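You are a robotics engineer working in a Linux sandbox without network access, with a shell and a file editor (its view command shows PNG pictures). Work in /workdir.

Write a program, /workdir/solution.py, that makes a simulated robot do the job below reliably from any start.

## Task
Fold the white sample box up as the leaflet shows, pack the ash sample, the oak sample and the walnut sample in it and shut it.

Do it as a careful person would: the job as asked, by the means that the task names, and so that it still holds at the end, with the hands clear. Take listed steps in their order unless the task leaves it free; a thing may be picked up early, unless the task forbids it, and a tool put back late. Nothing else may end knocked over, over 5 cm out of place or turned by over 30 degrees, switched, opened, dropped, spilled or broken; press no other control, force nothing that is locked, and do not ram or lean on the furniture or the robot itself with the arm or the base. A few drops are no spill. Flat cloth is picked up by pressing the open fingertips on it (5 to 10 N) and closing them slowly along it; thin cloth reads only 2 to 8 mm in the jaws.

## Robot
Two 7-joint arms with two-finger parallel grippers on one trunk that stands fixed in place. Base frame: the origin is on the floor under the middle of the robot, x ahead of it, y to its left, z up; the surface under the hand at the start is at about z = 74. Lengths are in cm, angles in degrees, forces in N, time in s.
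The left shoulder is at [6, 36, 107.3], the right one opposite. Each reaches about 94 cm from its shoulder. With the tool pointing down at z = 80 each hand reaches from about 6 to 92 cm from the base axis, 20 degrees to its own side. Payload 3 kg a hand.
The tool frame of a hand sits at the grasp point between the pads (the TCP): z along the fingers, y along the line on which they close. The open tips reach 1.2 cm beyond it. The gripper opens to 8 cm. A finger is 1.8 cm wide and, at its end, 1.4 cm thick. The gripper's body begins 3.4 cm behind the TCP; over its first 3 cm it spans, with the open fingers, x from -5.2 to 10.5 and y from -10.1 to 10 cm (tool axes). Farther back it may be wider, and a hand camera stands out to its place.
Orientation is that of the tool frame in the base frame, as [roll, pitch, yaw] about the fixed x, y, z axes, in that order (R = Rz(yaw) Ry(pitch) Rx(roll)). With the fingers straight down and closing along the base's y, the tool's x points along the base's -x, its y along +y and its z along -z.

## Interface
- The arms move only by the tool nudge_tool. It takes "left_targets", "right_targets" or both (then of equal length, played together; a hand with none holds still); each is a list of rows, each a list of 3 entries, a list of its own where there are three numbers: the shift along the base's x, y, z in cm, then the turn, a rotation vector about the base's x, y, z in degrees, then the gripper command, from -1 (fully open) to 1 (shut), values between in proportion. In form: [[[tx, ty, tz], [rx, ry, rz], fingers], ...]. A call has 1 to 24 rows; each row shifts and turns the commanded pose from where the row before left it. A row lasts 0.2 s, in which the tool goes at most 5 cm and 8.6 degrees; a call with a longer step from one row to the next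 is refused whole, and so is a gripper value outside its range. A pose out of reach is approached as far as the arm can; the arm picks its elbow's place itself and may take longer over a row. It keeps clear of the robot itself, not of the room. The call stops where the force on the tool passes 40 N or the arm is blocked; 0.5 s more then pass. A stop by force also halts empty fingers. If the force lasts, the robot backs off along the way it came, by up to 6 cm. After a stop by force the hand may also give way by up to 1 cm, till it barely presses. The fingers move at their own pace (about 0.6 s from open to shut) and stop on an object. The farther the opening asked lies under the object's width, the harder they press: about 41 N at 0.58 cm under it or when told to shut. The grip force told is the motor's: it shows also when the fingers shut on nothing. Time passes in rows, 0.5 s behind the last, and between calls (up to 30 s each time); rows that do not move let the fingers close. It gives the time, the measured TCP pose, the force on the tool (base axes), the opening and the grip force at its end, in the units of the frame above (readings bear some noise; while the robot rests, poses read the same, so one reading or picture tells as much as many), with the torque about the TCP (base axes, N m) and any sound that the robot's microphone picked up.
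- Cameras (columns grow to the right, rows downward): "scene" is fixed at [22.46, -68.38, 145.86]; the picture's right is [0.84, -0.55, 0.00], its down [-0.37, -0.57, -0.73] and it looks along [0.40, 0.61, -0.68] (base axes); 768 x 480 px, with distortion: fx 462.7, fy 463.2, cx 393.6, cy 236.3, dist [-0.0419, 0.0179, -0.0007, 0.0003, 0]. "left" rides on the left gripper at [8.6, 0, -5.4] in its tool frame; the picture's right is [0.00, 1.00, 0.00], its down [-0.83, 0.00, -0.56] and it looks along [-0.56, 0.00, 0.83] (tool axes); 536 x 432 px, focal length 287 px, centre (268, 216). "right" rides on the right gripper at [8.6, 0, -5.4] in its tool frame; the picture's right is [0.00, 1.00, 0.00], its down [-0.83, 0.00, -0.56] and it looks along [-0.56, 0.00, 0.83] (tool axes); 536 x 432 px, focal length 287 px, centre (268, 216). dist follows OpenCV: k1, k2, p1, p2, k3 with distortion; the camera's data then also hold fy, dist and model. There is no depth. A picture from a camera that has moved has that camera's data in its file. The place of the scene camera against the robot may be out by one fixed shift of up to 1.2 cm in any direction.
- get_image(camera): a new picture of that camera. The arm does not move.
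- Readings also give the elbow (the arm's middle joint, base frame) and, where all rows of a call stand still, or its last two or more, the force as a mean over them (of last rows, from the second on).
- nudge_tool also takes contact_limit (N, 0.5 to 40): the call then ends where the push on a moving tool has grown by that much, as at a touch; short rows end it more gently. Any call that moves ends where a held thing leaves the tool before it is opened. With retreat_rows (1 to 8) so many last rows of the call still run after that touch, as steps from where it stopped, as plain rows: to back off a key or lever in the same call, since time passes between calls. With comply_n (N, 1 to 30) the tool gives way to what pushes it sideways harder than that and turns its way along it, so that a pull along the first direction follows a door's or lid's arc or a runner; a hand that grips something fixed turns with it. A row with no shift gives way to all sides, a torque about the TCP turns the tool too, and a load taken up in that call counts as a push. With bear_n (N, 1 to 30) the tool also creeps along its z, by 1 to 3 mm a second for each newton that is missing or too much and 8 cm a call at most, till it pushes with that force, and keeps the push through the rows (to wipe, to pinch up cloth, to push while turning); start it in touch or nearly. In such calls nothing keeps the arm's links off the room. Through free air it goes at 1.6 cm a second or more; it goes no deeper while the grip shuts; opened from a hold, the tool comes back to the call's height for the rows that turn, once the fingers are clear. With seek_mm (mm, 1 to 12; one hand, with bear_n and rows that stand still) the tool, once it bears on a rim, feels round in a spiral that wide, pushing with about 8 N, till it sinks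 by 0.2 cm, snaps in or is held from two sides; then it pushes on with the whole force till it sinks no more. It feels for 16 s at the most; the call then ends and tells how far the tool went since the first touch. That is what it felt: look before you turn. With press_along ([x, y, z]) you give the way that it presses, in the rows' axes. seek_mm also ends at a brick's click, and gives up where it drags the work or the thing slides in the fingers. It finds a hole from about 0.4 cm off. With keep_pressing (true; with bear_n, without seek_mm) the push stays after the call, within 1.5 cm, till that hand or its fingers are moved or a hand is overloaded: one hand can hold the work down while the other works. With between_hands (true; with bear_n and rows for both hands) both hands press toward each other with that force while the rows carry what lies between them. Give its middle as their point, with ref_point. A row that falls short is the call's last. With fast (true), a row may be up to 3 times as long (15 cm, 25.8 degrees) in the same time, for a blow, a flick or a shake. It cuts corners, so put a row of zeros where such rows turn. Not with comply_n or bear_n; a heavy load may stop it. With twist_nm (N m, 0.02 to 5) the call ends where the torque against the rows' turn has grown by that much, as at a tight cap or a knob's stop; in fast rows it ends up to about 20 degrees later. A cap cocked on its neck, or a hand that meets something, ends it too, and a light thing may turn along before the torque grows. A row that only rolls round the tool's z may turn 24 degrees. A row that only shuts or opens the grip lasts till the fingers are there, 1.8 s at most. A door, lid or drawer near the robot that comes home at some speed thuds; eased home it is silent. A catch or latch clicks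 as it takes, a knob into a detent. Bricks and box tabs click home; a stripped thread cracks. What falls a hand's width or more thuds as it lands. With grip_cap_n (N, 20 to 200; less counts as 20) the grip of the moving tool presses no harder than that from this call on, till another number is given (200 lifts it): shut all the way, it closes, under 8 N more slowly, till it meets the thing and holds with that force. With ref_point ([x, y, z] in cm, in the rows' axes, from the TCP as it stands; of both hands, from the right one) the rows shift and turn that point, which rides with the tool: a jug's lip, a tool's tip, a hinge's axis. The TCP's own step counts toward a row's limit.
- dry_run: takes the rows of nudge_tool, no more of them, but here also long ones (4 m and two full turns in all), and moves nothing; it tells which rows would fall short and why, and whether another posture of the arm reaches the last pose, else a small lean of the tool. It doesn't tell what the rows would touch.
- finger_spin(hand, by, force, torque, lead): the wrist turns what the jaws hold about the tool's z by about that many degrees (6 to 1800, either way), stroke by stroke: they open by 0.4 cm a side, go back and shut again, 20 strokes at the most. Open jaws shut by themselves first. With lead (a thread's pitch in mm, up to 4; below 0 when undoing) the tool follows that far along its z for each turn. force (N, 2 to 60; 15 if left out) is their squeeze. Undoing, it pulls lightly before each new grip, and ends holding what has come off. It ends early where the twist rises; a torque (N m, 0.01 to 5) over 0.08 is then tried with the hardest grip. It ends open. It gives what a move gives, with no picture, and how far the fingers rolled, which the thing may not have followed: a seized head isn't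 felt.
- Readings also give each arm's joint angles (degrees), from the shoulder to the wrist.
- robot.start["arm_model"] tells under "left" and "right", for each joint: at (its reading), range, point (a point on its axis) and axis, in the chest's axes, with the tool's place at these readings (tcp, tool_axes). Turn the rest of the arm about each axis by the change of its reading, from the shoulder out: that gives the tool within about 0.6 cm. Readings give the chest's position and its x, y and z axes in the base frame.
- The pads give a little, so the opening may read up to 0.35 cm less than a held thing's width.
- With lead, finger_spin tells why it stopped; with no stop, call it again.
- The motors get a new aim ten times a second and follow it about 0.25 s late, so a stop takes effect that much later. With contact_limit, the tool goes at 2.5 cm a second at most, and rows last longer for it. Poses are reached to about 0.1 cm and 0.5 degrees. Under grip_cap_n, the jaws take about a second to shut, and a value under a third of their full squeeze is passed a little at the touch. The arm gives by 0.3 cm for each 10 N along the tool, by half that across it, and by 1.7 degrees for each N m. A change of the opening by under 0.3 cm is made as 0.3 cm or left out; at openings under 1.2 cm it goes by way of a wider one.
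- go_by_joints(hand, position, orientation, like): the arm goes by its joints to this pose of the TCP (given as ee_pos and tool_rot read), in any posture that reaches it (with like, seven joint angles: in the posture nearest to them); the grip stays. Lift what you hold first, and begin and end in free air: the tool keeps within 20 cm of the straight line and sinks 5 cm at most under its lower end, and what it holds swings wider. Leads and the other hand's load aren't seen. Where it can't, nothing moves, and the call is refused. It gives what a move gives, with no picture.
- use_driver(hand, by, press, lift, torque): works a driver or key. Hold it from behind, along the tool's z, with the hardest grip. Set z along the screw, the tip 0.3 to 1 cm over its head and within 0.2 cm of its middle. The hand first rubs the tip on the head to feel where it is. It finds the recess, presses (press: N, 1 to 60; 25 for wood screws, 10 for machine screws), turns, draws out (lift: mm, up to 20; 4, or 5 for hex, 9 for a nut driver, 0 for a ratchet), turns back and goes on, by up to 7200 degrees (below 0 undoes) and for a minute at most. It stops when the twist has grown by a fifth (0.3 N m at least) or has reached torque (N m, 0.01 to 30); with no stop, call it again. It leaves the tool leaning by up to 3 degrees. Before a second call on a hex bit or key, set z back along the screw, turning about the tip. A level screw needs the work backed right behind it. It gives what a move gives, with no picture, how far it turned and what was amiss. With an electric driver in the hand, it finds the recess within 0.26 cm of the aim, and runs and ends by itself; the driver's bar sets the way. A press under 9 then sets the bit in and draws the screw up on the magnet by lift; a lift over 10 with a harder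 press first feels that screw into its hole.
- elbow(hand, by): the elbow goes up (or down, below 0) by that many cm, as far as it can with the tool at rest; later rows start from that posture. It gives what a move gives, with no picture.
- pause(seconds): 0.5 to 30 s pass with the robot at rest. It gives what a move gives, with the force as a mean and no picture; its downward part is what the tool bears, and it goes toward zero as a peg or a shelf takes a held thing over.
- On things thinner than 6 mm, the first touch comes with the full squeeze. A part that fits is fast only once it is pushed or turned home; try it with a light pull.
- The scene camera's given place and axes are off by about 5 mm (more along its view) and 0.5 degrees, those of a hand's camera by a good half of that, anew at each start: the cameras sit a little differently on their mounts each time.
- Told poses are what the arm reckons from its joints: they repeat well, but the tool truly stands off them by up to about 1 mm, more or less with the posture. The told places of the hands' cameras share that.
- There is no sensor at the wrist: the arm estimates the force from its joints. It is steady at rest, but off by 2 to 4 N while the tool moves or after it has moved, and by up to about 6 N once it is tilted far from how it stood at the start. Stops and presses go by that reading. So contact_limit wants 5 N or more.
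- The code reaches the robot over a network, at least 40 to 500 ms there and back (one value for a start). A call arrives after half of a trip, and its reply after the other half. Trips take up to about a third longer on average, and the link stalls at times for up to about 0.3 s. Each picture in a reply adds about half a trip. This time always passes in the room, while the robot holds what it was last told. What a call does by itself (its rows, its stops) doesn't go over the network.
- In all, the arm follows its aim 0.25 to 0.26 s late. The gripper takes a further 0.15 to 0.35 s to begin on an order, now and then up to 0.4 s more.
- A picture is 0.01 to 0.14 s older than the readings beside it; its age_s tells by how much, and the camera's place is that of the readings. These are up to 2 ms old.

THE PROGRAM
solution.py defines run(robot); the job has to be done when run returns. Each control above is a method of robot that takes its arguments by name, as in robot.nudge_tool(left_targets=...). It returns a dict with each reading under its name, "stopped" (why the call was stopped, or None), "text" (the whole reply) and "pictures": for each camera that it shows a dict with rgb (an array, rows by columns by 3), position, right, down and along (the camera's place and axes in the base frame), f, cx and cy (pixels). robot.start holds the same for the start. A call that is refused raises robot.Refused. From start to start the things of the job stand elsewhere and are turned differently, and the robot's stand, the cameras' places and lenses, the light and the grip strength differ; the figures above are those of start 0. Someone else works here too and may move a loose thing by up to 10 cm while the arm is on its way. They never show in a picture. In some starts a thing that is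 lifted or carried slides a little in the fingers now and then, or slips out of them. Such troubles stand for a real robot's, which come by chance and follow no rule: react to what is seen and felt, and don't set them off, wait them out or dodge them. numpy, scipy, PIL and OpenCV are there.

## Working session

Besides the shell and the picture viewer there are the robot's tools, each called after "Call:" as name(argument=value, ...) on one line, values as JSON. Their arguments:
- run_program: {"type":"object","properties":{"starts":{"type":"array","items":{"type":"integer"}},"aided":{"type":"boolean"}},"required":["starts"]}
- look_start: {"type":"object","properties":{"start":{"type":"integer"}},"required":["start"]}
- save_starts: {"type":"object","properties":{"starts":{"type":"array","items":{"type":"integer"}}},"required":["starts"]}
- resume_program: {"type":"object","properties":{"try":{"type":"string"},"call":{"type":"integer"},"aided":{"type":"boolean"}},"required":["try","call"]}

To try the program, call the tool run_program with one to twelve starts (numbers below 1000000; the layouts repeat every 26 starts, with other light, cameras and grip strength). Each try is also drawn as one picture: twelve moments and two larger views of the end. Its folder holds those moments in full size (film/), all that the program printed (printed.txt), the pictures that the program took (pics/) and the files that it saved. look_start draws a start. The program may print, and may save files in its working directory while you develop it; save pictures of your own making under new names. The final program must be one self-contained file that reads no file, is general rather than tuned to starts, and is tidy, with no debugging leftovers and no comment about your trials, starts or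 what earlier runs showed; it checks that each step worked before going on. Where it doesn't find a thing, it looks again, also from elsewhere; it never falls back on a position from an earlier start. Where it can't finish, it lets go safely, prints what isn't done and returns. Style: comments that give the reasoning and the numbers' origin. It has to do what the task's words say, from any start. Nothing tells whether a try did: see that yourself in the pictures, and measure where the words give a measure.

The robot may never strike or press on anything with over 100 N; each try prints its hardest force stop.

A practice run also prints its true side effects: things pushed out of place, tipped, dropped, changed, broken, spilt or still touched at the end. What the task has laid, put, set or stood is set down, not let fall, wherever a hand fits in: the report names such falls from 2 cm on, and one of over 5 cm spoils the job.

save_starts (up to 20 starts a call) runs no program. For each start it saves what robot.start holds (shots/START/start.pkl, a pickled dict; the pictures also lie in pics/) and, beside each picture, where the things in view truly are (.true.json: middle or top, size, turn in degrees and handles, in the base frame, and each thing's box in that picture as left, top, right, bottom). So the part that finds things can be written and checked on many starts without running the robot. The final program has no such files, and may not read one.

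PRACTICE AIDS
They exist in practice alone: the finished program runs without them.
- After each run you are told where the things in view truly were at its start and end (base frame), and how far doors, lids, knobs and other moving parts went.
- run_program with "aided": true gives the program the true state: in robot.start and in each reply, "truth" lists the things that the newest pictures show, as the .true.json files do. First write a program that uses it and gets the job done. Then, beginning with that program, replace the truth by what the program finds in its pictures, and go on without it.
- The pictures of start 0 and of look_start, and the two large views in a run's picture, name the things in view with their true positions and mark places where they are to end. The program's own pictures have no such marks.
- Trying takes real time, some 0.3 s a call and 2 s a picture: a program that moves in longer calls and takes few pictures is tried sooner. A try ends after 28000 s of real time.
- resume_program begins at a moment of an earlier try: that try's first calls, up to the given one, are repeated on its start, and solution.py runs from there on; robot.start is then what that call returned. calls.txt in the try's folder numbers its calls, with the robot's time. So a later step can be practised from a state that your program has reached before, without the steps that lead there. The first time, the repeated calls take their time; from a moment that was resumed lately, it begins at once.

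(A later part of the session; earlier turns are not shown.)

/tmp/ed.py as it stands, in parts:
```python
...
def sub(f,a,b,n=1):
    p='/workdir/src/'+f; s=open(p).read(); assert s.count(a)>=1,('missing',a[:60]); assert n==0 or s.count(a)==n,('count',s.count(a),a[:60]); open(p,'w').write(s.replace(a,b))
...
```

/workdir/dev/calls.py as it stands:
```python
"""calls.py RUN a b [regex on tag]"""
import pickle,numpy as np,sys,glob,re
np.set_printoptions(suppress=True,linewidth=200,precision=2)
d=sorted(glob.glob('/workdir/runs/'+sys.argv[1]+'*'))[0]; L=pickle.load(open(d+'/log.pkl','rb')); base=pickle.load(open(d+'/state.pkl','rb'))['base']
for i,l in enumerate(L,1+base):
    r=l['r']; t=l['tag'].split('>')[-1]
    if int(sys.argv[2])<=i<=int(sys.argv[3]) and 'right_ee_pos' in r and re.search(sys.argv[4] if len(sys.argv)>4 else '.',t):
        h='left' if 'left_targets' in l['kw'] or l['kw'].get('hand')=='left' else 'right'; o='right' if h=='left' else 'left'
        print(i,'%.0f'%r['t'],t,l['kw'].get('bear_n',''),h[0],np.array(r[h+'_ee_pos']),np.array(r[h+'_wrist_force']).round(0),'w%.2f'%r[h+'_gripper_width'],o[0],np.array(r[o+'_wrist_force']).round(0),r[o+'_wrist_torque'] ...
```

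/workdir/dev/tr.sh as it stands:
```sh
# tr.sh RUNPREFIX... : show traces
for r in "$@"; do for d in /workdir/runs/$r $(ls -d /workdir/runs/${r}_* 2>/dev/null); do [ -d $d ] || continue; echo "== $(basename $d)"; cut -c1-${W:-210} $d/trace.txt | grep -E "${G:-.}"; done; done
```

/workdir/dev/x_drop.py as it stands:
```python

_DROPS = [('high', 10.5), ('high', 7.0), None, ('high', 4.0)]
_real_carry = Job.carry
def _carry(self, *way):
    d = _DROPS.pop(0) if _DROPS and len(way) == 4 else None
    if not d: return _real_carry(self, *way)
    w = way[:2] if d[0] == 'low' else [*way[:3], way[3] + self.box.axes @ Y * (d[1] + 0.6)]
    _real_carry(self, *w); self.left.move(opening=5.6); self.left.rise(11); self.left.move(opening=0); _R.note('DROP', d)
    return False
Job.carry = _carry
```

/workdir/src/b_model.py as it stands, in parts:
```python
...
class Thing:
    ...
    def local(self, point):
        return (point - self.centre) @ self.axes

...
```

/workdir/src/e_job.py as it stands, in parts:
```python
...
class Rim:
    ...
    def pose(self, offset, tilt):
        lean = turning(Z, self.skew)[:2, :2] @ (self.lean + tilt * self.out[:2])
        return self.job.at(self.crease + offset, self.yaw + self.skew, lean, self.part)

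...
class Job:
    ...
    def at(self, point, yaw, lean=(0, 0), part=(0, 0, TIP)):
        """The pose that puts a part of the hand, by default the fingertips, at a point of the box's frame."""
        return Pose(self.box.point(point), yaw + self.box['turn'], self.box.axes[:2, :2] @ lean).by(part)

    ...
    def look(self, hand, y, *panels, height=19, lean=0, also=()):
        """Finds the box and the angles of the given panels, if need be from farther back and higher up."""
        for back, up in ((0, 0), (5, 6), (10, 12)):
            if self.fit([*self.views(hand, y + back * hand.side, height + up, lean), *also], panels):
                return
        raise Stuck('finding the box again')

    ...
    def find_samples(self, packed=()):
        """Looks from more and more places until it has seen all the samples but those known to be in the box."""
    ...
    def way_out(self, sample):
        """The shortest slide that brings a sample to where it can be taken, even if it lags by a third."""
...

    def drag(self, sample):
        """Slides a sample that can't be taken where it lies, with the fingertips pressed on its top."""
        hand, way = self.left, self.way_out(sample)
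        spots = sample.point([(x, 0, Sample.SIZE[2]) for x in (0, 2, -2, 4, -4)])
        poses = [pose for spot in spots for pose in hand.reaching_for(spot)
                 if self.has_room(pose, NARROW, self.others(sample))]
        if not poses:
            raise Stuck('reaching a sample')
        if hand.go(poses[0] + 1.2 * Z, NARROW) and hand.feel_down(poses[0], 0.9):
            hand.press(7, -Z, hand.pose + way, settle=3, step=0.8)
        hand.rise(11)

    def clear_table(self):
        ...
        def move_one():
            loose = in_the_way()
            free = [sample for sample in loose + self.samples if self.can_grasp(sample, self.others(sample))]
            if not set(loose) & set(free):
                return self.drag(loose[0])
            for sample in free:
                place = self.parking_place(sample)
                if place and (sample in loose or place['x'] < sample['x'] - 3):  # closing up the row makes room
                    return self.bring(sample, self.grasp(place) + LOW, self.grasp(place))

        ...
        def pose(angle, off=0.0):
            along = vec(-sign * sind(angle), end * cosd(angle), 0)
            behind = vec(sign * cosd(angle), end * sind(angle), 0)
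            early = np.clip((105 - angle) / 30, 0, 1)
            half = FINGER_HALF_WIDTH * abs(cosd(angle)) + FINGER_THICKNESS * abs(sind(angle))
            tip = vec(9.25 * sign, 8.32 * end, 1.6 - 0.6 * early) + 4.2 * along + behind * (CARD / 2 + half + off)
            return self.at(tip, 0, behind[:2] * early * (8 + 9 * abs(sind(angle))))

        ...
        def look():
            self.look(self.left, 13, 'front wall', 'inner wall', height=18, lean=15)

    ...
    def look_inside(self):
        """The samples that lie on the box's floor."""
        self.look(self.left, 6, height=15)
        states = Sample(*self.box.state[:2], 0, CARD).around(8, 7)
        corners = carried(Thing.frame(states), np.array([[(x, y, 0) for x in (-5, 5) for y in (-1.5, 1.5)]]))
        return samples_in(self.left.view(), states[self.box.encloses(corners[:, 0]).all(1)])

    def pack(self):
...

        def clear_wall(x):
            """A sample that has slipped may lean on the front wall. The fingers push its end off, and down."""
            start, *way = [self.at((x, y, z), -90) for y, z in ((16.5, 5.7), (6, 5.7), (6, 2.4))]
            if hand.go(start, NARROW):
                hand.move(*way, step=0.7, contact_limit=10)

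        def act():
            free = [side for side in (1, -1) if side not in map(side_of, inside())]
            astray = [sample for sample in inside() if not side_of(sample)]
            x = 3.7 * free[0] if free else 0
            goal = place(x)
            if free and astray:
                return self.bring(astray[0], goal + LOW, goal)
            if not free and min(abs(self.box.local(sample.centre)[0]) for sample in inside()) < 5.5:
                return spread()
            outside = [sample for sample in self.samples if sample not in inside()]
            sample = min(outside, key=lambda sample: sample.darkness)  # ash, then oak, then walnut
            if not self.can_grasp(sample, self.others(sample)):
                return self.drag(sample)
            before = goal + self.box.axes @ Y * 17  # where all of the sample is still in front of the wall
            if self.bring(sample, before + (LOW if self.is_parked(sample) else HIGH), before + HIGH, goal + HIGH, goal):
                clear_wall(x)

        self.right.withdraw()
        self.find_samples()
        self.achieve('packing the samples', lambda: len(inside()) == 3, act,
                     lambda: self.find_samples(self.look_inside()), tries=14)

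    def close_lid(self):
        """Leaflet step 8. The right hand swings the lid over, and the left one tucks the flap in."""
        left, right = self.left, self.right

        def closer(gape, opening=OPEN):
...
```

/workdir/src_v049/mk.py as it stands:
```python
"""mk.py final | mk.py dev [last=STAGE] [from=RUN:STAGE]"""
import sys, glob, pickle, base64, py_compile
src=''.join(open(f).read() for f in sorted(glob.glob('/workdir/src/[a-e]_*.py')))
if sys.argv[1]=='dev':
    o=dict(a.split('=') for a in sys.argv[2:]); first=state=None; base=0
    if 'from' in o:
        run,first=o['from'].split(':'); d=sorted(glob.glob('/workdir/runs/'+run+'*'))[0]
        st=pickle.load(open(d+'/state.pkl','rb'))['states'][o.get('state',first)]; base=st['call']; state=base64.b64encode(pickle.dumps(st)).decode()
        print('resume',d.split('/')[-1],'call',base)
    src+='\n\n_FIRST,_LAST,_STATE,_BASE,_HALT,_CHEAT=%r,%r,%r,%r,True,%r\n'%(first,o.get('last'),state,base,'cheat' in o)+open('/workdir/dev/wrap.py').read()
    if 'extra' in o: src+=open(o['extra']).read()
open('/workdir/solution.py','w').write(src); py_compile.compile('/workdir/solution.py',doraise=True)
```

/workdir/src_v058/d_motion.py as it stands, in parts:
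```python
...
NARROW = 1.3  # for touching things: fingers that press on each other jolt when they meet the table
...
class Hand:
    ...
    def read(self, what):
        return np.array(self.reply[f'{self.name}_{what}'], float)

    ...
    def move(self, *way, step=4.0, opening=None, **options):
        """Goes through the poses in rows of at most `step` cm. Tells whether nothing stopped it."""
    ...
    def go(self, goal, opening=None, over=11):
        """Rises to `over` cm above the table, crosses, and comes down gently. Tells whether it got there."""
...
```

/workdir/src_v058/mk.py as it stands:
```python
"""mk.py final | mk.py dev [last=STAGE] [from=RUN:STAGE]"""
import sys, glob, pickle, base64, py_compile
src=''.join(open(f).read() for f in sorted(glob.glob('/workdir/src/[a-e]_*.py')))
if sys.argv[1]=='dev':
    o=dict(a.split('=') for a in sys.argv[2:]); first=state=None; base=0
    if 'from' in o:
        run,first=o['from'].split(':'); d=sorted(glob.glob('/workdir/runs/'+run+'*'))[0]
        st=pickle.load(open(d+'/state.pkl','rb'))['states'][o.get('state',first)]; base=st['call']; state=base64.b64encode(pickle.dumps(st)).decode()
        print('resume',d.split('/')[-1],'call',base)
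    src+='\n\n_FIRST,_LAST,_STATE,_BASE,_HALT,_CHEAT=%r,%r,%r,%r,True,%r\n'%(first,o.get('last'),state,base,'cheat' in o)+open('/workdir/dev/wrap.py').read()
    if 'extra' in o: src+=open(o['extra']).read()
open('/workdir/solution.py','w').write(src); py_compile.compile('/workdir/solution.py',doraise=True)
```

View /workdir/runs/061_start23/film.png

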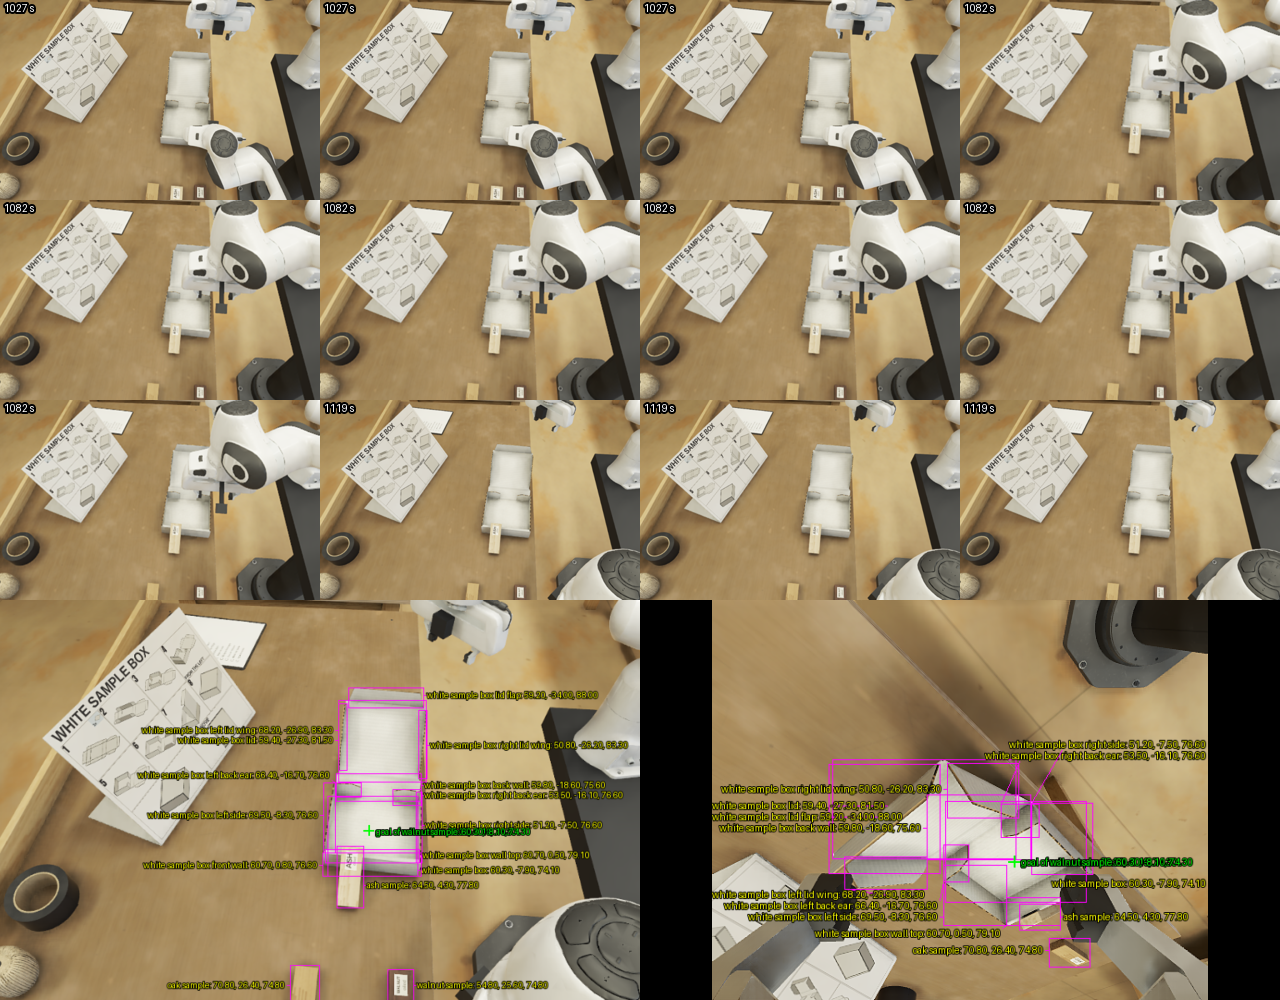

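```bash
cd /workdir && python3 dev/calls.py 061_start23 470 525 | cut -c1-170; ls runs/061_start23/pics | tail -20
```

```text
471 1029 swing:759  r [ 47.98 -38.08 104.03] [1. 0. 0.] w7.98 l [ 1. -2.  2.] -0.01 
472 1030 go:772  r [ 48.01 -33.99 101.93] [ 1.  0. -0.] w7.98 l [ 1. -1.  2.] -0.07 
473 1031 rise:746  l [51.49  1.74 78.34] [-0. -2.  1.] w3.16 r [1. 0. 1.] -0.08 
474 1034 rise:748  l [ 51.5    1.67 103.04] [-0. -0. -1.] w3.16 r [-0.  0. -0.] -0.11 
475 1036 swing:759  l [ 56.28  26.06 105.01] [-0. -2. -0.] w3.16 r [ 1. -0. -1.] -0.12 
476 1038 go:772  l [ 56.32  21.94 103.02] [2. 1. 1.] w8.01 r [ 1.  1. -0.] -0.06 
478 1042 swing:759  l [62.61 30.82 89.72] [-1. -2. -1.] w8.01 r [-1.  1.  0.] -0.1 
479 1043 go:772  l [62.59 26.92 87.73] [2. 1. 0.] w5.60 r [ 1.  1. -0.] -0.06 
481 1045 pick:1054  l [62.63 26.63 81.63] [ 1. -0.  0.] w5.60 r [ 0.  1. -1.] -0.07 
482 1048 pick:1055  l [62.67 26.62 75.74] [ 1. -1.  1.] w5.60 r [ 0.  1. -1.] -0.06 
483 1050 pick:1056  l [62.66 26.63 75.75] [ 1. -1.  1.] w3.92 r [ 0.  1. -1.] -0.06 
484 1051 carry:1068  l [62.6  26.63 78.78] [ 0. -0. -1.] w3.92 r [ 0.  1. -0.] -0.04 
485 1053 carry:1068  l [64.17 12.51 78.78] [1. 2. 0.] w3.92 r [ 1.  0. -1.] -0.01 
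486 1054 carry:1068  l [64.21 12.56 82.05] [ 1. -1. -2.] w3.92 r [ 1.  0. -1.] -0.01 
487 1056 carry:1068  l [64.14  6.61 81.95] [-0.  0.  0.] w3.92 r [ 1. -0. -2.] 0.0 
488 1057 bring:1088  l [64.14  6.6  81.97] [-1. -0.  1.] w5.60 r [ 1. -0. -2.] -0.01 
489 1058 rise:748  l [64.16  6.66 84.98] [-0. -2. -1.] w5.60 r [ 1.  1. -1.] -0.04 
490 1060 bring:1088  l [64.21  6.6  84.99] [-1. -2.  1.] w0.00 r [ 1.  1. -1.] -0.04 
491 1062 swing:759  l [64.23 16.67 86.9 ] [ 2. -0. -0.] w0.00 r [ 2.  1. -2.] -0.04 
492 1064 go:772  l [64.28 12.66 85.12] [ 1. -0.  1.] w1.29 r [ 1.  0. -1.] -0.07 
493 1066 go:774  l [64.25 12.7  80.99] [ 1. -1.  1.] w1.29 r [ 0.  0. -1.] -0.06 
494 1071 clear_wall:1464  l [64.24  3.77 81.08] [ 1. -1. -1.] w1.29 r [ 0. -0. -0.] -0.07 STOP
495 1072 rise:748  l [64.23  3.81 90.1 ] [ 0. -1.  0.] w1.29 r [ 1.  0. -0.] -0.05 
496 1074 go:772  l [67.55  2.13 90.24] [-2. -0.  0.] w7.98 r [ 2. -0. -1.] -0.04 
498 1076 views:964  l [53.53  2.15 90.21] [ 2. -1. -1.] w7.98 r [ 2.  0. -1.] -0.17 
501 1082 rise:748  l [ 53.58   2.19 103.06] [ 2.  1. -1.] w7.98 r [ 2. -0.  0.] -0.2 
502 1085 swing:759  l [ 56.33  26.03 105.02] [-0. -2.  1.] w7.98 r [1. 2. 1.] -0.24 
503 1086 go:772  l [ 56.24  21.98 102.96] [ 1.  0. -1.] w7.98 r [ 1.  0. -1.] -0.26 
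505 1090 swing:759  l [ 70.07  20.05 105.03] [-0.  1.  2.] w7.98 r [ 1. -0.  0.] -0.21 
506 1091 go:772  l [ 69.95  15.95 102.98] [ 1.  0. -1.] w7.98 r [-0.  0. -0.] -0.23 
508 1095 swing:759  l [ 52.79  16.06 104.96] [ 0. -1. -0.] w7.98 r [ 1.  0. -1.] -0.17 
509 1096 go:772  l [ 52.82  12.   103.11] [-0. -1.  1.] w7.98 r [ 2.  0. -1.] -0.13 
511 1099 swing:759  l [ 62.07  34.16 105.01] [ 2. -2. -1.] w7.98 r [ 1. -0. -0.] -0.14 
512 1100 go:772  l [ 61.93  29.9  103.02] [ 0. -0. -1.] w7.98 r [1. 0. 0.] -0.1 
514 1105 swing:759  l [ 78.04  23.98 105.04] [1. 0. 0.] w7.98 r [ 1.  1. -0.] -0.14 
515 1106 go:772  l [ 77.98  20.03 102.97] [-1.  0.  1.] w7.98 r [ 1. -1. -2.] -0.18 
517 1111 swing:759  l [ 58.01  12.04 104.99] [ 0.  2. -0.] w7.98 r [-0.  2. -1.] -0.09 
518 1112 go:772  l [ 57.98   7.98 103.01] [-1. -0. -0.] w7.98 r [ 1.  0. -1.] -0.05 
520 1116 swing:759  l [ 48.06  38.04 104.06] [ 1. -2.  1.] w7.98 r [ 0.  1. -0.] -0.12 
521 1118 go:772  l [ 47.99  34.04 101.96] [1. 0. 2.] w7.98 r [-0.  2. -0.] -0.13 
522 1118 go:772  r [ 48.02 -33.97 101.97] [ 1.  2. -0.] w7.98 l [ 0. -0.  2.] -0.04 
537_left.json
537_left.png
554_left.json
554_left.png
556_left.json
556_left.png
557_left.json
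557_left.png
562_left.json
562_left.png
565_left.json
565_left.png
568_left.json
568_left.png
571_left.json
571_left.png
574_left.json
574_left.png
577_left.json
577_left.png
```

```bash
cd /workdir && python3 - <<'EOF'
exec(open('dev/ed.py').read())
sub('src/e_job.py','''        def clear_wall(x):
            """A sample that has slipped may lean on the front wall. The fingers push its end off, and down."""
            start, *way = [self.at((x, y, z), -90) for y, z in ((16.5, 5.7), (6, 5.7), (6, 2.4))]
            if hand.go(start, NARROW):
                hand.move(*way, step=0.7, contact_limit=10)
''','''        def clear_wall():
            """A sample that has slipped out over the front wall leans on it, from the side that its middle was on.
            The fingers pass just over the wall and push its upper end off."""
            x, y, _ = self.box.local(hand.pose.p) - 8.3 * Y
            start, *way = [self.at((x, 8.3 + np.sign(y) * past, z), -90) for past, z in ((-8, 5.7), (3, 5.7), (3, 2.4))]
            if abs(y) < 7.5 and hand.go(start, NARROW):
                hand.move(*way, step=0.7, contact_limit=10)
''')
sub('src/e_job.py','clear_wall(x)\n','clear_wall()\n')
EOF
grep -n "clear_wall" src/e_job.py; python3 src/mk.py dev from=058_start23:pack extra=dev/x_drop.py; awk 'length>120' src/[a-e]_*.py
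```

```text
682:        def clear_wall(x):
703:                clear_wall(x)
resume 058_start23 call 470Traceback (most recent call last):
  File "<stdin>", line 2, in <module>
  File "<string>", line 3, in sub
FileNotFoundError: [Errno 2] No such file or directory: '/workdir/src/src/e_job.py'
```

```bash
cd /workdir && cat dev/ed.py && python3 - <<'EOF'
exec(open('dev/ed.py').read())
sub('e_job.py','''        def clear_wall(x):
            """A sample that has slipped may lean on the front wall. The fingers push its end off, and down."""
            start, *way = [self.at((x, y, z), -90) for y, z in ((16.5, 5.7), (6, 5.7), (6, 2.4))]
            if hand.go(start, NARROW):
                hand.move(*way, step=0.7, contact_limit=10)
''','''        def clear_wall():
            """A sample that has slipped out over the front wall leans on it, from the side that its middle was on.
            The fingers pass just over the wall and push its upper end off."""
            x, y, _ = self.box.local(hand.pose.p) - 8.3 * Y
            start, *way = [self.at((x, 8.3 + np.sign(y) * past, z), -90) for past, z in ((-8, 5.7), (3, 5.7), (3, 2.4))]
            if abs(y) < 7.5 and hand.go(start, NARROW):
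                hand.move(*way, step=0.7, contact_limit=10)
''')
sub('e_job.py','clear_wall(x)\n','clear_wall()\n')
EOF
grep -n "clear_wall" src/e_job.py; python3 src/mk.py dev from=058_start23:pack extra=dev/x_drop.py; awk 'length>120' src/[a-e]_*.py
```

```text
import re
def sub(f,a,b,n=1):
    p='/workdir/src/'+f; s=open(p).read(); assert s.count(a)>=1,('missing',a[:60]); assert n==0 or s.count(a)==n,('count',s.count(a),a[:60]); open(p,'w').write(s.replace(a,b))
def fn(f,name,new):
    """replace a def (function or method) by name"""
    p='/workdir/src/'+f; s=open(p).read()
    m=list(re.finditer(r'^( {0,4})(@\w+\n *)?def '+name+r'\(',s,re.M)); assert len(m)==1,(name,len(m)); m=m[0]
    ind=len(m.group(1)); e=re.compile(r'\n\n+(?= {0,%d}\S)'%ind).search(s,m.end())
    end=e.start() if e else len(s.rstrip('\n'))
    if not new.strip(): s=s[:m.start()]+s[e.end():]
    else: s=s[:m.start()]+new.strip('\n')+s[end:]
    open(p,'w').write(s)
682:        def clear_wall():
705:                clear_wall()
resume 058_start23 call 470
```

Call:
resume_program(try="058_start23", call=470)

```text
start 23: the program ran to its end; ended at 1448 s after 230 calls; force stops 0; side effects: walnut sample was let fall 3 cm into its place; picture: runs/062_start23/film.png
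truly, at the start (base frame, cm): white sample box middle [68.0, -24.0, 74.1], turned -166.0 degrees; ash sample middle [65.9, 11.1, 74.8], turned -131.0 degrees; white sample box inside top [68.1, -24.2, 74.3], turned -166.0 degrees; oak sample middle [74.9, 10.6, 74.8], turned 86.0 degrees; walnut sample middle [54.1, 3.4, 74.8], turned -111.0 degrees; white sample box right side middle [56.8, -26.8, 74.1], turned to 0.0 degrees (shut 90.0, open 0.0); white sample box right back ear middle [59.5, -37.6, 74.1], turned to 0.0 degrees (shut 90.0, open 0.0); white sample box back wall middle [70.7, -34.8, 74.1], turned to -0.0 degrees (shut 90.0, open 0.0); white sample box right front ear middle [54.0, -15.9, 74.1], turned to -0.0 degrees (shut 90.0, open 0.0); white sample box front wall middle [65.3, -13.2, 74.1], turned to -0.0 degrees (shut 90.0, open 0.0); white sample box wall top middle [64.6, -10.5, 74.1], turned to -0.0 degrees (shut 90.0, open 0.0); white sample box left side middle [79.3, -21.2, 74.1], turned to 0.0 degrees (shut 90.0, open 0.0); white sample box inner wall middle [64.0, -7.9, 74.1], turned to -0.0 degrees (shut 90.0, open 0.0); white sample box right lid wing middle [63.1, -48.0, 74.1], turned to 0.0 degrees (shut 90.0, open 0.0); white sample box lid middle [73.3, -45.1, 74.1], turned to 0.0 degrees (shut 90.0, open 0.0); white sample box left back ear middle [82.0, -31.9, 74.1], turned to 0.0 degrees (shut 90.0, open 0.0)
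truly, at the end (base frame, cm): white sample box middle [60.5, -3.0, 74.1], turned 180.0 degrees; white sample box back wall middle [60.4, -11.7, 76.6], turned to 87.1 degrees (shut 90.0, open 0.0); white sample box wall top middle [60.5, 5.4, 79.1], turned to 88.0 degrees (shut 90.0, open 0.0); white sample box right lid wing middle [51.8, -3.2, 77.7], turned to 91.1 degrees (shut 90.0, open 0.0); white sample box lid middle [60.4, -3.7, 79.6], turned to 89.2 degrees (shut 90.0, open 0.0); white sample box lid flap middle [60.5, 4.5, 78.1], turned to 89.5 degrees (shut 90.0, open 0.0); white sample box front wall middle [60.5, 5.7, 76.6], turned to 89.4 degrees (shut 90.0, open 0.0); white sample box right side middle [51.3, -2.9, 76.6], turned to 90.3 degrees (shut 90.0, open 0.0); white sample box left lid wing middle [69.2, -3.3, 77.7], turned to 89.3 degrees (shut 90.0, open 0.0)
truly, parts that move: white sample box right side turns from 90 (shut) to 0 (open) degrees: 0 at the start, 0 to 90.4 on the way, 90.3 at the end; white sample box right back ear turns from 90 (shut) to 0 (open) degrees: 0 at the start, 0 to 90 on the way, 89.4 at the end; white sample box back wall turns from 90 (shut) to 0 (open) degrees: -0 at the start, -0 to 90.5 on the way, 87.1 at the end; white sample box right front ear turns from 90 (shut) to 0 (open) degrees: -0 at the start, -0 to -0 on the way, -0 at the end; white sample box front wall turns from 90 (shut) to 0 (open) degrees: -0 at the start, -0 to 89.4 on the way, 89.4 at the end; white sample box wall top turns from 90 (shut) to 0 (open) degrees: -0 at the start, -0 to 89 on the way, 88 at the end; white sample box left side turns from 90 (shut) to 0 (open) degrees: 0 at the start, 0 to 89.1 on the way, 89.1 at the end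; white sample box inner wall turns from 90 (shut) to 0 (open) degrees: -0 at the start, -0 to 91.2 on the way, 91.2 at the end
The box is folded, packed and shut.
```

View /workdir/runs/062_start23/film.png

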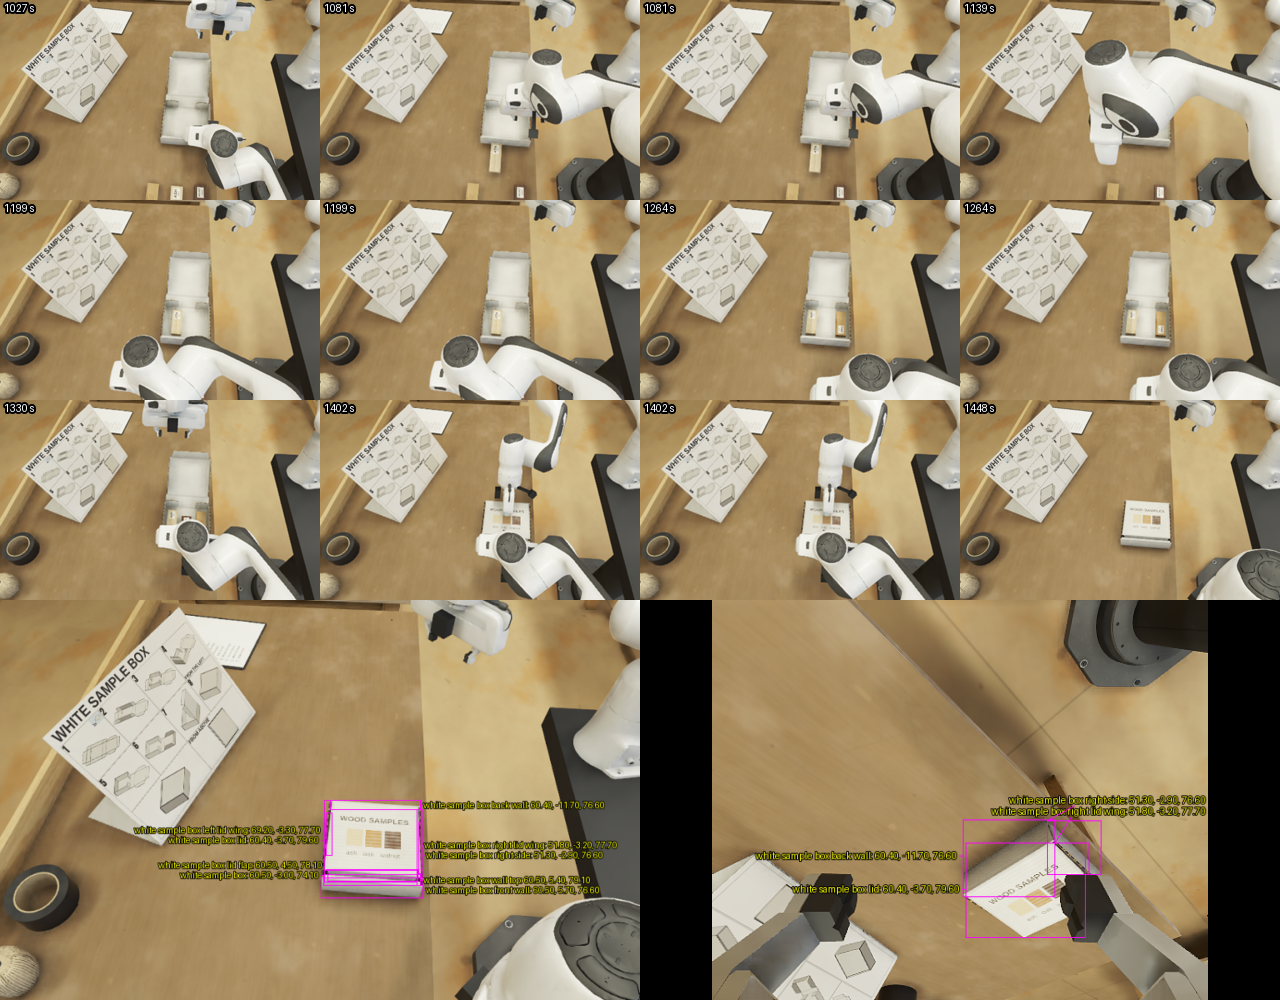

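```bash
cd /workdir && G='!|FAIL|REFUSED|## end|DROP|sample' W=200 sh dev/tr.sh 062 | head -70
```

```text
== 062_start23
[477 1038s] samples [62.6 26.9 89.9] fit 1.00; [70.7 26.6 90. ] fit 1.00; [54.7 25.9 90.3] fit 0.97 cpu 1.1
[480 1044s] samples [62.7 26.7 89.8] fit 1.00 cpu 0.1
[490 1060s] DROP ('high', 10.5)
[501 1080s] samples  cpu 0.5
[505 1087s] samples [63.7 11.  90. ] fit 1.00; [70.7 26.6 90.1] fit 1.00; [54.7 25.9 90.3] fit 1.00 cpu 1.1
[508 1093s] samples [63.7 10.8 89.8] fit 1.00 cpu 0.1
[518 1109s] DROP ('high', 7.0)
[528 1126s] samples  cpu 0.5
[532 1134s] samples [70.7 26.5 90. ] fit 1.00; [54.7 25.9 90.4] fit 0.97 cpu 1.2
[535 1139s] samples [70.7 26.6 90. ] fit 1.00; [64.2 -1.8 88.7] fit 0.88 cpu 1.3
[538 1144s] samples [70.6 26.5 90.2] fit 1.00; [54.7 25.8 90.3] fit 1.00 cpu 1.2
[541 1148s] samples [70.8 26.6 89.9] fit 1.00; [54.8 25.7 90.7] fit 0.97 cpu 1.0
[544 1153s] samples [70.7 26.6 89.9] fit 1.00 cpu 1.2
[547 1159s] samples [70.7 26.6 89.9] fit 1.00; [64.3 -1.6 89.6] fit 1.00; [54.1 25.9 83.5] fit 0.83 cpu 1.3
[550 1165s] samples [64.1 -2.  88.9] fit 0.93 cpu 0.1
[566 1185s] samples [64.1 -4.  89.7] fit 1.00 cpu 0.5
[570 1192s] samples [70.7 26.5 90.1] fit 1.00; [64.3 -4.3 89.8] fit 1.00; [54.7 25.9 90.4] fit 0.97 cpu 1.2
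[573 1199s] samples [70.8 26.4 89.8] fit 1.00 cpu 0.1
[591 1226s] samples [56.7 -4.3 90. ] fit 1.00; [64.1 -3.3 88.9] fit 0.93 cpu 0.5
[595 1233s] samples [64.3 -4.3 89.9] fit 1.00; [54.7 25.9 90.3] fit 0.97 cpu 1.2
[608 1252s] samples [54.5 -4.2 89.9] fit 1.00; [66.2 -4.  89.4] fit 1.00 cpu 0.5
[612 1259s] samples [66.5 -4.3 89.8] fit 1.00; [54.7 25.9 90.3] fit 0.97 cpu 1.2
[615 1265s] samples [54.8 25.6 90.5] fit 1.00 cpu 0.1
[625 1281s] DROP ('high', 4.0)
[636 1300s] samples [54.5 -4.3 89.6] fit 1.00; [66.2 -4.1 89.5] fit 1.00; [ 58.5   0.5 118.8] fit 0.87 cpu 0.5
[700 1448s] ## end
```

```bash
cd /workdir && ls runs/062_start23/pics | grep png | tail -22 | tr '\n' ' '; python3 dev/calls.py 062_start23 622 640 | cut -c1-150; cat dev/mont.py | head -20
```

```text
629_left.png 633_left.png 648_left.png 650_left.png 651_left.png 655_left.png 665_left.png 667_left.png 668_left.png 672_left.png 676_left.png 694_left.png 696_left.png 697_left.png 702_left.png 704_left.png 711_right.png 713_right.png 749_left.png 751_left.png 758_right.png 760_right.png 622 1278 carry:1068  l [60.46  0.3  82.02] [ 1. -1. -0.] w3.92 r [ 1. -0. -1.] -0.2 
623 1279 bring:1088  l [60.45  0.28 82.02] [-0. -1.  0.] w5.60 r [ 2. -0. -0.] -0.2 
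624 1280 rise:748  l [60.48  0.35 84.97] [ 0. -1.  0.] w5.60 r [ 1.  0. -1.] -0.15 
625 1281 bring:1088  l [60.46  0.3  84.98] [ 0. -1. -0.] w0.00 r [ 1.  0. -1.] -0.14 
626 1283 swing:759  l [60.56 16.59 86.96] [ 1. -2. -0.] w0.00 r [ 2. -0. -0.] -0.08 
627 1284 go:772  l [60.63 12.62 84.96] [-1.  0.  2.] w1.29 r [ 1.  0. -1.] -0.11 
628 1287 go:774  l [60.57 12.59 80.91] [0. 0. 1.] w1.29 r [1. 1. 0.] -0.13 
629 1293 clear_wall:1466  l [60.46  1.54 77.66] [2. 1. 2.] w1.29 r [2. 1. 0.] -0.09 
630 1295 rise:748  l [60.45  1.61 90.28] [2. 1. 0.] w1.29 r [ 1.  1. -1.] 0.03 
631 1296 swing:759  l [53.55  6.37 92.19] [ 1. -3.  1.] w1.29 r [ 1.  1. -0.] 0.06 
632 1298 go:772  l [53.48  2.31 90.13] [ 3. -1. -1.] w8.01 r [ 1. -0. -0.] 0.0 
634 1300 views:964  l [67.46  2.15 90.17] [ 0. -0.  1.] w8.01 r [ 1.  1. -1.] 0.0 
637 1303 go:772  r [ 48.03 -33.99 101.98] [ 1.  1. -1.] w7.98 l [ 1. -1. -1.] -0.05 
638 1304 rise:748  l [67.49  2.19 93.2 ] [1. 1. 1.] w8.01 r [ 0.  0. -1.] 0.0 
639 1305 swing:759  l [67.57 13.51 95.18] [ 0. -0. -1.] w8.01 r [ 2.  0. -0.] 0.03 
640 1307 go:772  l [67.62  9.59 93.1 ] [-0. -0.  2.] w8.01 r [ 1.  0. -2.] -0.08 
import cv2,glob,sys,numpy as np,os
# usage: mont.py run cam cols scale [crop l t r b] [sel i,j,..]
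run=sorted(glob.glob('runs/*'))[-1] if sys.argv[1]=='-' else glob.glob('runs/'+sys.argv[1]+'*')[0]
cam,cols,sc=sys.argv[2],int(sys.argv[3]),float(sys.argv[4])
a=sys.argv[5:]
f=sorted(glob.glob(f'{run}/pics/*{cam}.png' if cam!='all' else f'{run}/pics/*.png'))
crop=None
if 'crop' in a: i=a.index('crop'); crop=list(map(int,a[i+1:i+5]))
if 'sel' in a:
    q=a[a.index('sel')+1]
    f=f[slice(*[int(x) if x else None for x in q.split(':')])] if ':' in q else [f[int(i)] for i in q.split(',')]
ims=[]
for x in f:
    im=cv2.imread(x)
    if crop: im=im[crop[1]:crop[3],crop[0]:crop[2]]
    im=cv2.resize(im,None,fx=sc,fy=sc,interpolation=cv2.INTER_CUBIC if sc>1 else cv2.INTER_AREA)
    cv2.putText(im,os.path.basename(x)[:-4],(3,14),0,.5,(0,0,255),1); ims.append(im)
H=max(i.shape[0] for i in ims);W=max(i.shape[1] for i in ims)
ims=[cv2.copyMakeBorder(i,0,H-i.shape[0],0,W-i.shape[1],0) for i in ims]
while len(ims)%cols: ims.append(ims[0]*0)
```

```bash
cd /workdir && python3 - <<'EOF'
import cv2,numpy as np
ims=[cv2.imread(f'runs/062_start23/pics/{n}.png') for n in ('694_left','696_left','704_left','711_right','749_left','751_left')]
cv2.imwrite('v/a.png',np.vstack([np.hstack([i[:320] for i in ims[:3]]),np.hstack([i[:320] for i in ims[3:]])]))
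EOF
```

```text
(no output)
```

View /workdir/v/a.png

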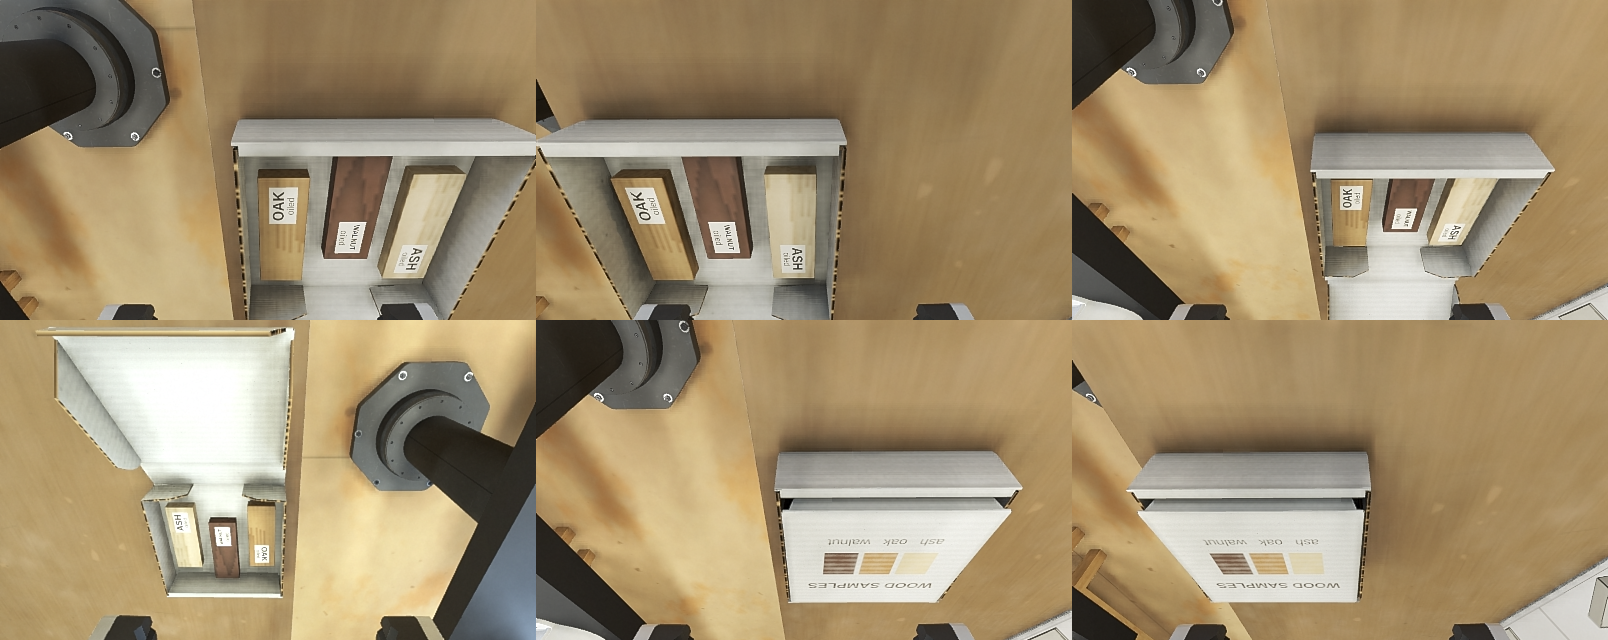

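```bash
cd /workdir && python3 - <<'EOF'
exec(open('dev/ed.py').read())
sub('e_job.py','''    def drag(self, sample):
        """Slides a sample that can't be taken where it lies, with the fingertips pressed on its top."""
        hand, way = self.left, self.way_out(sample)
''','''    def drag(self, sample, way):
        """Slides a sample that can't be taken where it lies, with the fingertips pressed on its top."""
        hand = self.left
''')
sub('e_job.py','return self.drag(loose[0])','return self.drag(loose[0], self.way_out(loose[0]))')
sub('e_job.py','return self.drag(sample)\n','return self.drag(sample, self.way_out(sample))\n')
sub('e_job.py','''        self.look(self.left, 6, height=15)
''','''        self.look(self.left, 6, height=15)
        self.left.go(self.at((0, 1, 16), -90))  # with the camera right over the front wall, that hides nothing
''')
sub('e_job.py','''                     lambda: self.find_samples(self.look_inside()), tries=14)
''','''                     lambda: self.find_samples(self.look_inside()), tries=14)
        for sample in self.samples:
            ahead = self.box.local(sample.centre)[1]
            if ahead > 1.3:  # it has slipped, and its end lies where the flap comes down
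                self.drag(sample, self.box.axes @ Y * (-0.6 - ahead))
''')
EOF
python3 src/mk.py dev from=058_start23:pack extra=dev/x_drop.py; awk 'length>120' src/[a-e]_*.py
```

```text
resume 058_start23 call 470
```

Call:
resume_program(try="058_start23", call=470)

```text
start 23: the program ran to its end; ended at 1482 s after 255 calls; force stops 0; side effects: walnut sample was let fall 3 cm into its place; picture: runs/063_start23/film.png
truly, at the start (base frame, cm): white sample box middle [68.0, -24.0, 74.1], turned -166.0 degrees; ash sample middle [65.9, 11.1, 74.8], turned -131.0 degrees; white sample box inside top [68.1, -24.2, 74.3], turned -166.0 degrees; oak sample middle [74.9, 10.6, 74.8], turned 86.0 degrees; walnut sample middle [54.1, 3.4, 74.8], turned -111.0 degrees; white sample box right side middle [56.8, -26.8, 74.1], turned to 0.0 degrees (shut 90.0, open 0.0); white sample box right back ear middle [59.5, -37.6, 74.1], turned to 0.0 degrees (shut 90.0, open 0.0); white sample box back wall middle [70.7, -34.8, 74.1], turned to -0.0 degrees (shut 90.0, open 0.0); white sample box right front ear middle [54.0, -15.9, 74.1], turned to -0.0 degrees (shut 90.0, open 0.0); white sample box front wall middle [65.3, -13.2, 74.1], turned to -0.0 degrees (shut 90.0, open 0.0); white sample box wall top middle [64.6, -10.5, 74.1], turned to -0.0 degrees (shut 90.0, open 0.0); white sample box left side middle [79.3, -21.2, 74.1], turned to 0.0 degrees (shut 90.0, open 0.0); white sample box inner wall middle [64.0, -7.9, 74.1], turned to -0.0 degrees (shut 90.0, open 0.0); white sample box right lid wing middle [63.1, -48.0, 74.1], turned to 0.0 degrees (shut 90.0, open 0.0); white sample box lid middle [73.3, -45.1, 74.1], turned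 to 0.0 degrees (shut 90.0, open 0.0); white sample box left back ear middle [82.0, -31.9, 74.1], turned to 0.0 degrees (shut 90.0, open 0.0)
truly, at the end (base frame, cm): white sample box back wall middle [60.6, -11.7, 76.6], turned to 87.6 degrees (shut 90.0, open 0.0); white sample box wall top middle [60.6, 5.4, 79.1], turned to 87.6 degrees (shut 90.0, open 0.0); white sample box right lid wing middle [51.9, -3.4, 76.8], turned to 90.9 degrees (shut 90.0, open 0.0); white sample box front wall middle [60.6, 5.7, 76.6], turned to 89.4 degrees (shut 90.0, open 0.0); white sample box lid middle [60.6, -3.7, 78.7], turned to 94.8 degrees (shut 90.0, open 0.0); white sample box right side middle [51.4, -3.0, 76.6], turned to 90.2 degrees (shut 90.0, open 0.0); white sample box inner wall middle [60.6, 5.0, 76.7], turned to 91.5 degrees (shut 90.0, open 0.0); white sample box lid flap middle [60.6, 4.5, 76.4], turned to 85.0 degrees (shut 90.0, open 0.0); white sample box left lid wing middle [69.3, -3.5, 76.8], turned to 89.1 degrees (shut 90.0, open 0.0)
truly, parts that move: white sample box right side turns from 90 (shut) to 0 (open) degrees: 0 at the start, 0 to 90.4 on the way, 90.2 at the end; white sample box right back ear turns from 90 (shut) to 0 (open) degrees: 0 at the start, 0 to 90 on the way, 89.5 at the end; white sample box back wall turns from 90 (shut) to 0 (open) degrees: -0 at the start, -0 to 90.5 on the way, 87.6 at the end; white sample box right front ear turns from 90 (shut) to 0 (open) degrees: -0 at the start, -0 to 89.6 on the way, 89.6 at the end; white sample box front wall turns from 90 (shut) to 0 (open) degrees: -0 at the start, -0 to 89.4 on the way, 89.4 at the end; white sample box wall top turns from 90 (shut) to 0 (open) degrees: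 -0 at the start, -0 to 89 on the way, 87.6 at the end; white sample box left side turns from 90 (shut) to 0 (open) degrees: 0 at the start, 0 to 89.7 on the way, 89.7 at the end; white sample box inner wall turns from 90 (shut) to 0 (open) degrees: -0 at the start, -0 to 91.5 on the way, 91.5 at the end
The box is folded, packed and shut.
```

```bash
cd /workdir && G='!|FAIL|REFUSED|## end|DROP|sample' W=200 sh dev/tr.sh 063 | head -70; python3 dev/calls.py 063_start23 640 670 | cut -c1-150; python3 dev/mont.py 063 all 3 0.8 sel -9:
```

```text
== 063_start23
[477 1038s] samples [62.6 26.8 89.9] fit 1.00; [70.7 26.6 89.9] fit 1.00; [54.7 25.9 90.1] fit 0.93 cpu 1.1
[480 1043s] samples [62.7 26.7 89.8] fit 1.00 cpu 0.1
[490 1060s] DROP ('high', 10.5)
[504 1082s] samples  cpu 0.5
[508 1088s] samples [64.1 11.  89.9] fit 1.00; [70.7 26.6 89.9] fit 1.00; [54.7 25.9 90.4] fit 1.00 cpu 1.1
[511 1094s] samples [ 64.1  10.8 269.4] fit 1.00 cpu 0.1
[521 1109s] DROP ('high', 7.0)
[534 1132s] samples [64.  -1.5 89.2] fit 1.00 cpu 0.5
[538 1138s] samples [70.7 26.6 90. ] fit 1.00; [54.7 25.9 90.3] fit 0.97 cpu 1.1
[541 1144s] samples [ 63.9  -1.5 269.2] fit 0.87 cpu 0.1
[560 1170s] samples [64.1 -4.3 89.3] fit 1.00; [65.2  3.2 -0.2] fit 0.83 cpu 0.5
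[564 1176s] samples [70.7 26.5 90.1] fit 1.00; [64.3 -4.5 89.9] fit 1.00; [54.7 25.2 90.2] fit 0.93 cpu 1.1
[567 1182s] samples  cpu 0.1
[576 1193s] samples [64.1 -4.3 89.5] fit 1.00 cpu 0.5
[580 1199s] samples [70.6 26.5 90. ] fit 1.00; [64.2 -4.6 89.7] fit 1.00; [54.7 25.8 90.3] fit 0.97 cpu 1.1
[583 1205s] samples [70.8 26.5 89.8] fit 1.00 cpu 0.1
[604 1237s] samples [56.6 -4.4 89.5] fit 1.00; [64.1 -4.3 89.4] fit 1.00 cpu 0.5
[608 1243s] samples [64.3 -4.5 89.7] fit 1.00; [54.7 25.9 90.4] fit 0.97 cpu 1.1
[624 1268s] samples [54.6 -4.4 89.7] fit 1.00; [66.2 -4.4 89.3] fit 1.00 cpu 0.4
[628 1275s] samples [66.5 -4.6 89.4] fit 1.00; [54.7 25.9 90.2] fit 0.97 cpu 1.2
[631 1280s] samples [ 54.7  25.6 270. ] fit 1.00 cpu 0.1
[641 1297s] DROP ('high', 4.0)
[655 1320s] samples [60.4 -1.5 89.3] fit 1.00; [66.3 -4.3 89.3] fit 1.00; [54.7 -5.1 89.5] fit 0.95 cpu 0.6
[725 1482s] ## end
640 1296 rise:748  l [60.47  0.39 84.99] [ 1. -2.  0.] w5.63 r [ 1.  1. -1.] -0.09 
641 1297 bring:1088  l [60.46  0.34 85.  ] [ 0. -2.  0.] w0.00 r [ 1.  1. -1.] -0.09 
642 1299 swing:759  l [60.63 16.6  87.03] [ 2. -2.  1.] w0.00 r [2. 1. 0.] -0.04 
643 1300 go:772  l [60.48 12.61 84.95] [ 0.  0. -1.] w1.29 r [ 0.  0. -1.] -0.06 
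644 1303 go:774  l [60.47 12.58 80.9 ] [0. 0. 1.] w1.29 r [ 1.  0. -1.] -0.04 
645 1309 clear_wall:1467  l [60.34  1.5  77.59] [-0.  0.  2.] w1.29 r [ 1.  0. -1.] -0.06 
646 1311 rise:748  l [60.37  1.59 90.19] [-1. -0.  1.] w1.29 r [ 2. -1. -1.] -0.08 
647 1312 swing:759  l [53.59  6.35 92.21] [0. 1. 1.] w1.29 r [1. 1. 0.] -0.01 
648 1314 go:772  l [53.54  2.33 90.22] [ 1.  1. -0.] w8.01 r [ 2.  0. -1.] -0.01 
650 1316 views:964  l [67.41  2.2  90.17] [-1.  0. -1.] w8.01 r [ 2.  0. -0.] 0.0 
652 1318 rise:748  l [67.53  2.25 91.19] [ 1.  0. -1.] w8.01 r [ 2. -0. -0.] 0.01 
653 1319 swing:759  l [60.5   1.29 93.28] [-0.  0. -1.] w8.01 r [ 2.  0. -0.] -0.03 
654 1320 go:772  l [60.5  -2.66 91.1 ] [-1. -1.  2.] w8.01 r [ 1. -1. -0.] -0.04 
656 1324 swing:759  l [60.39  2.52 87.01] [ 2. -2.  1.] w8.01 r [ 2.  1. -1.] -0.04 
657 1325 go:772  l [60.43 -1.59 84.97] [0. 2. 2.] w1.34 r [1. 0. 0.] -0.07 
658 1329 go:774  l [60.39 -1.59 78.45] [ 1. -2.  1.] w1.34 r [ 2.  0. -0.] -0.07 
659 1332 feel_down:733  l [60.42 -1.58 77.23] [-0. -1.  1.] w1.34 r [ 2. -0.  0.] -0.06 STOP
660 1334 drag:1118 7 l [60.49 -4.32 77.22] [0. 3. 8.] w1.34 r [ 2. -0.  0.] -0.05 
661 1335 rise:748  l [60.38 -4.23 84.69] [ 3. -0. -1.] w1.34 r [ 1. -0.  0.] -0.06 
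662 1336 go:772  r [ 48.03 -33.95 102.  ] [ 1. -0. -0.] w7.98 l [ 0. -1. -0.] -0.19 
663 1337 rise:748  l [60.35 -4.32 93.09] [-0. -1. -2.] w1.34 r [ 1.  0. -0.] -0.1 
664 1340 swing:759  l [53.55 13.65 95.18] [ 2. -0.  1.] w1.34 r [ 1. -1.  0.] -0.13 
665 1341 go:772  l [53.6   9.71 93.11] [ 0. -0.  0.] w8.01 r [2. 1. 0.] -0.24 
667 1343 views:964  l [67.56  9.61 93.07] [ 1.  0. -1.] w8.01 r [ 2.  1. -1.] -0.26 
669 1345 rise:748  l [ 67.6    9.57 102.02] [-0.  0. -2.] w8.01 r [ 1.  0. -0.] -0.23 
670 1348 swing:759  l [ 48.    38.05 103.99] [ 1. -1. -0.] w8.01 r [ 1. -0.  0.] -0.12 
runs/063_start23 9
```

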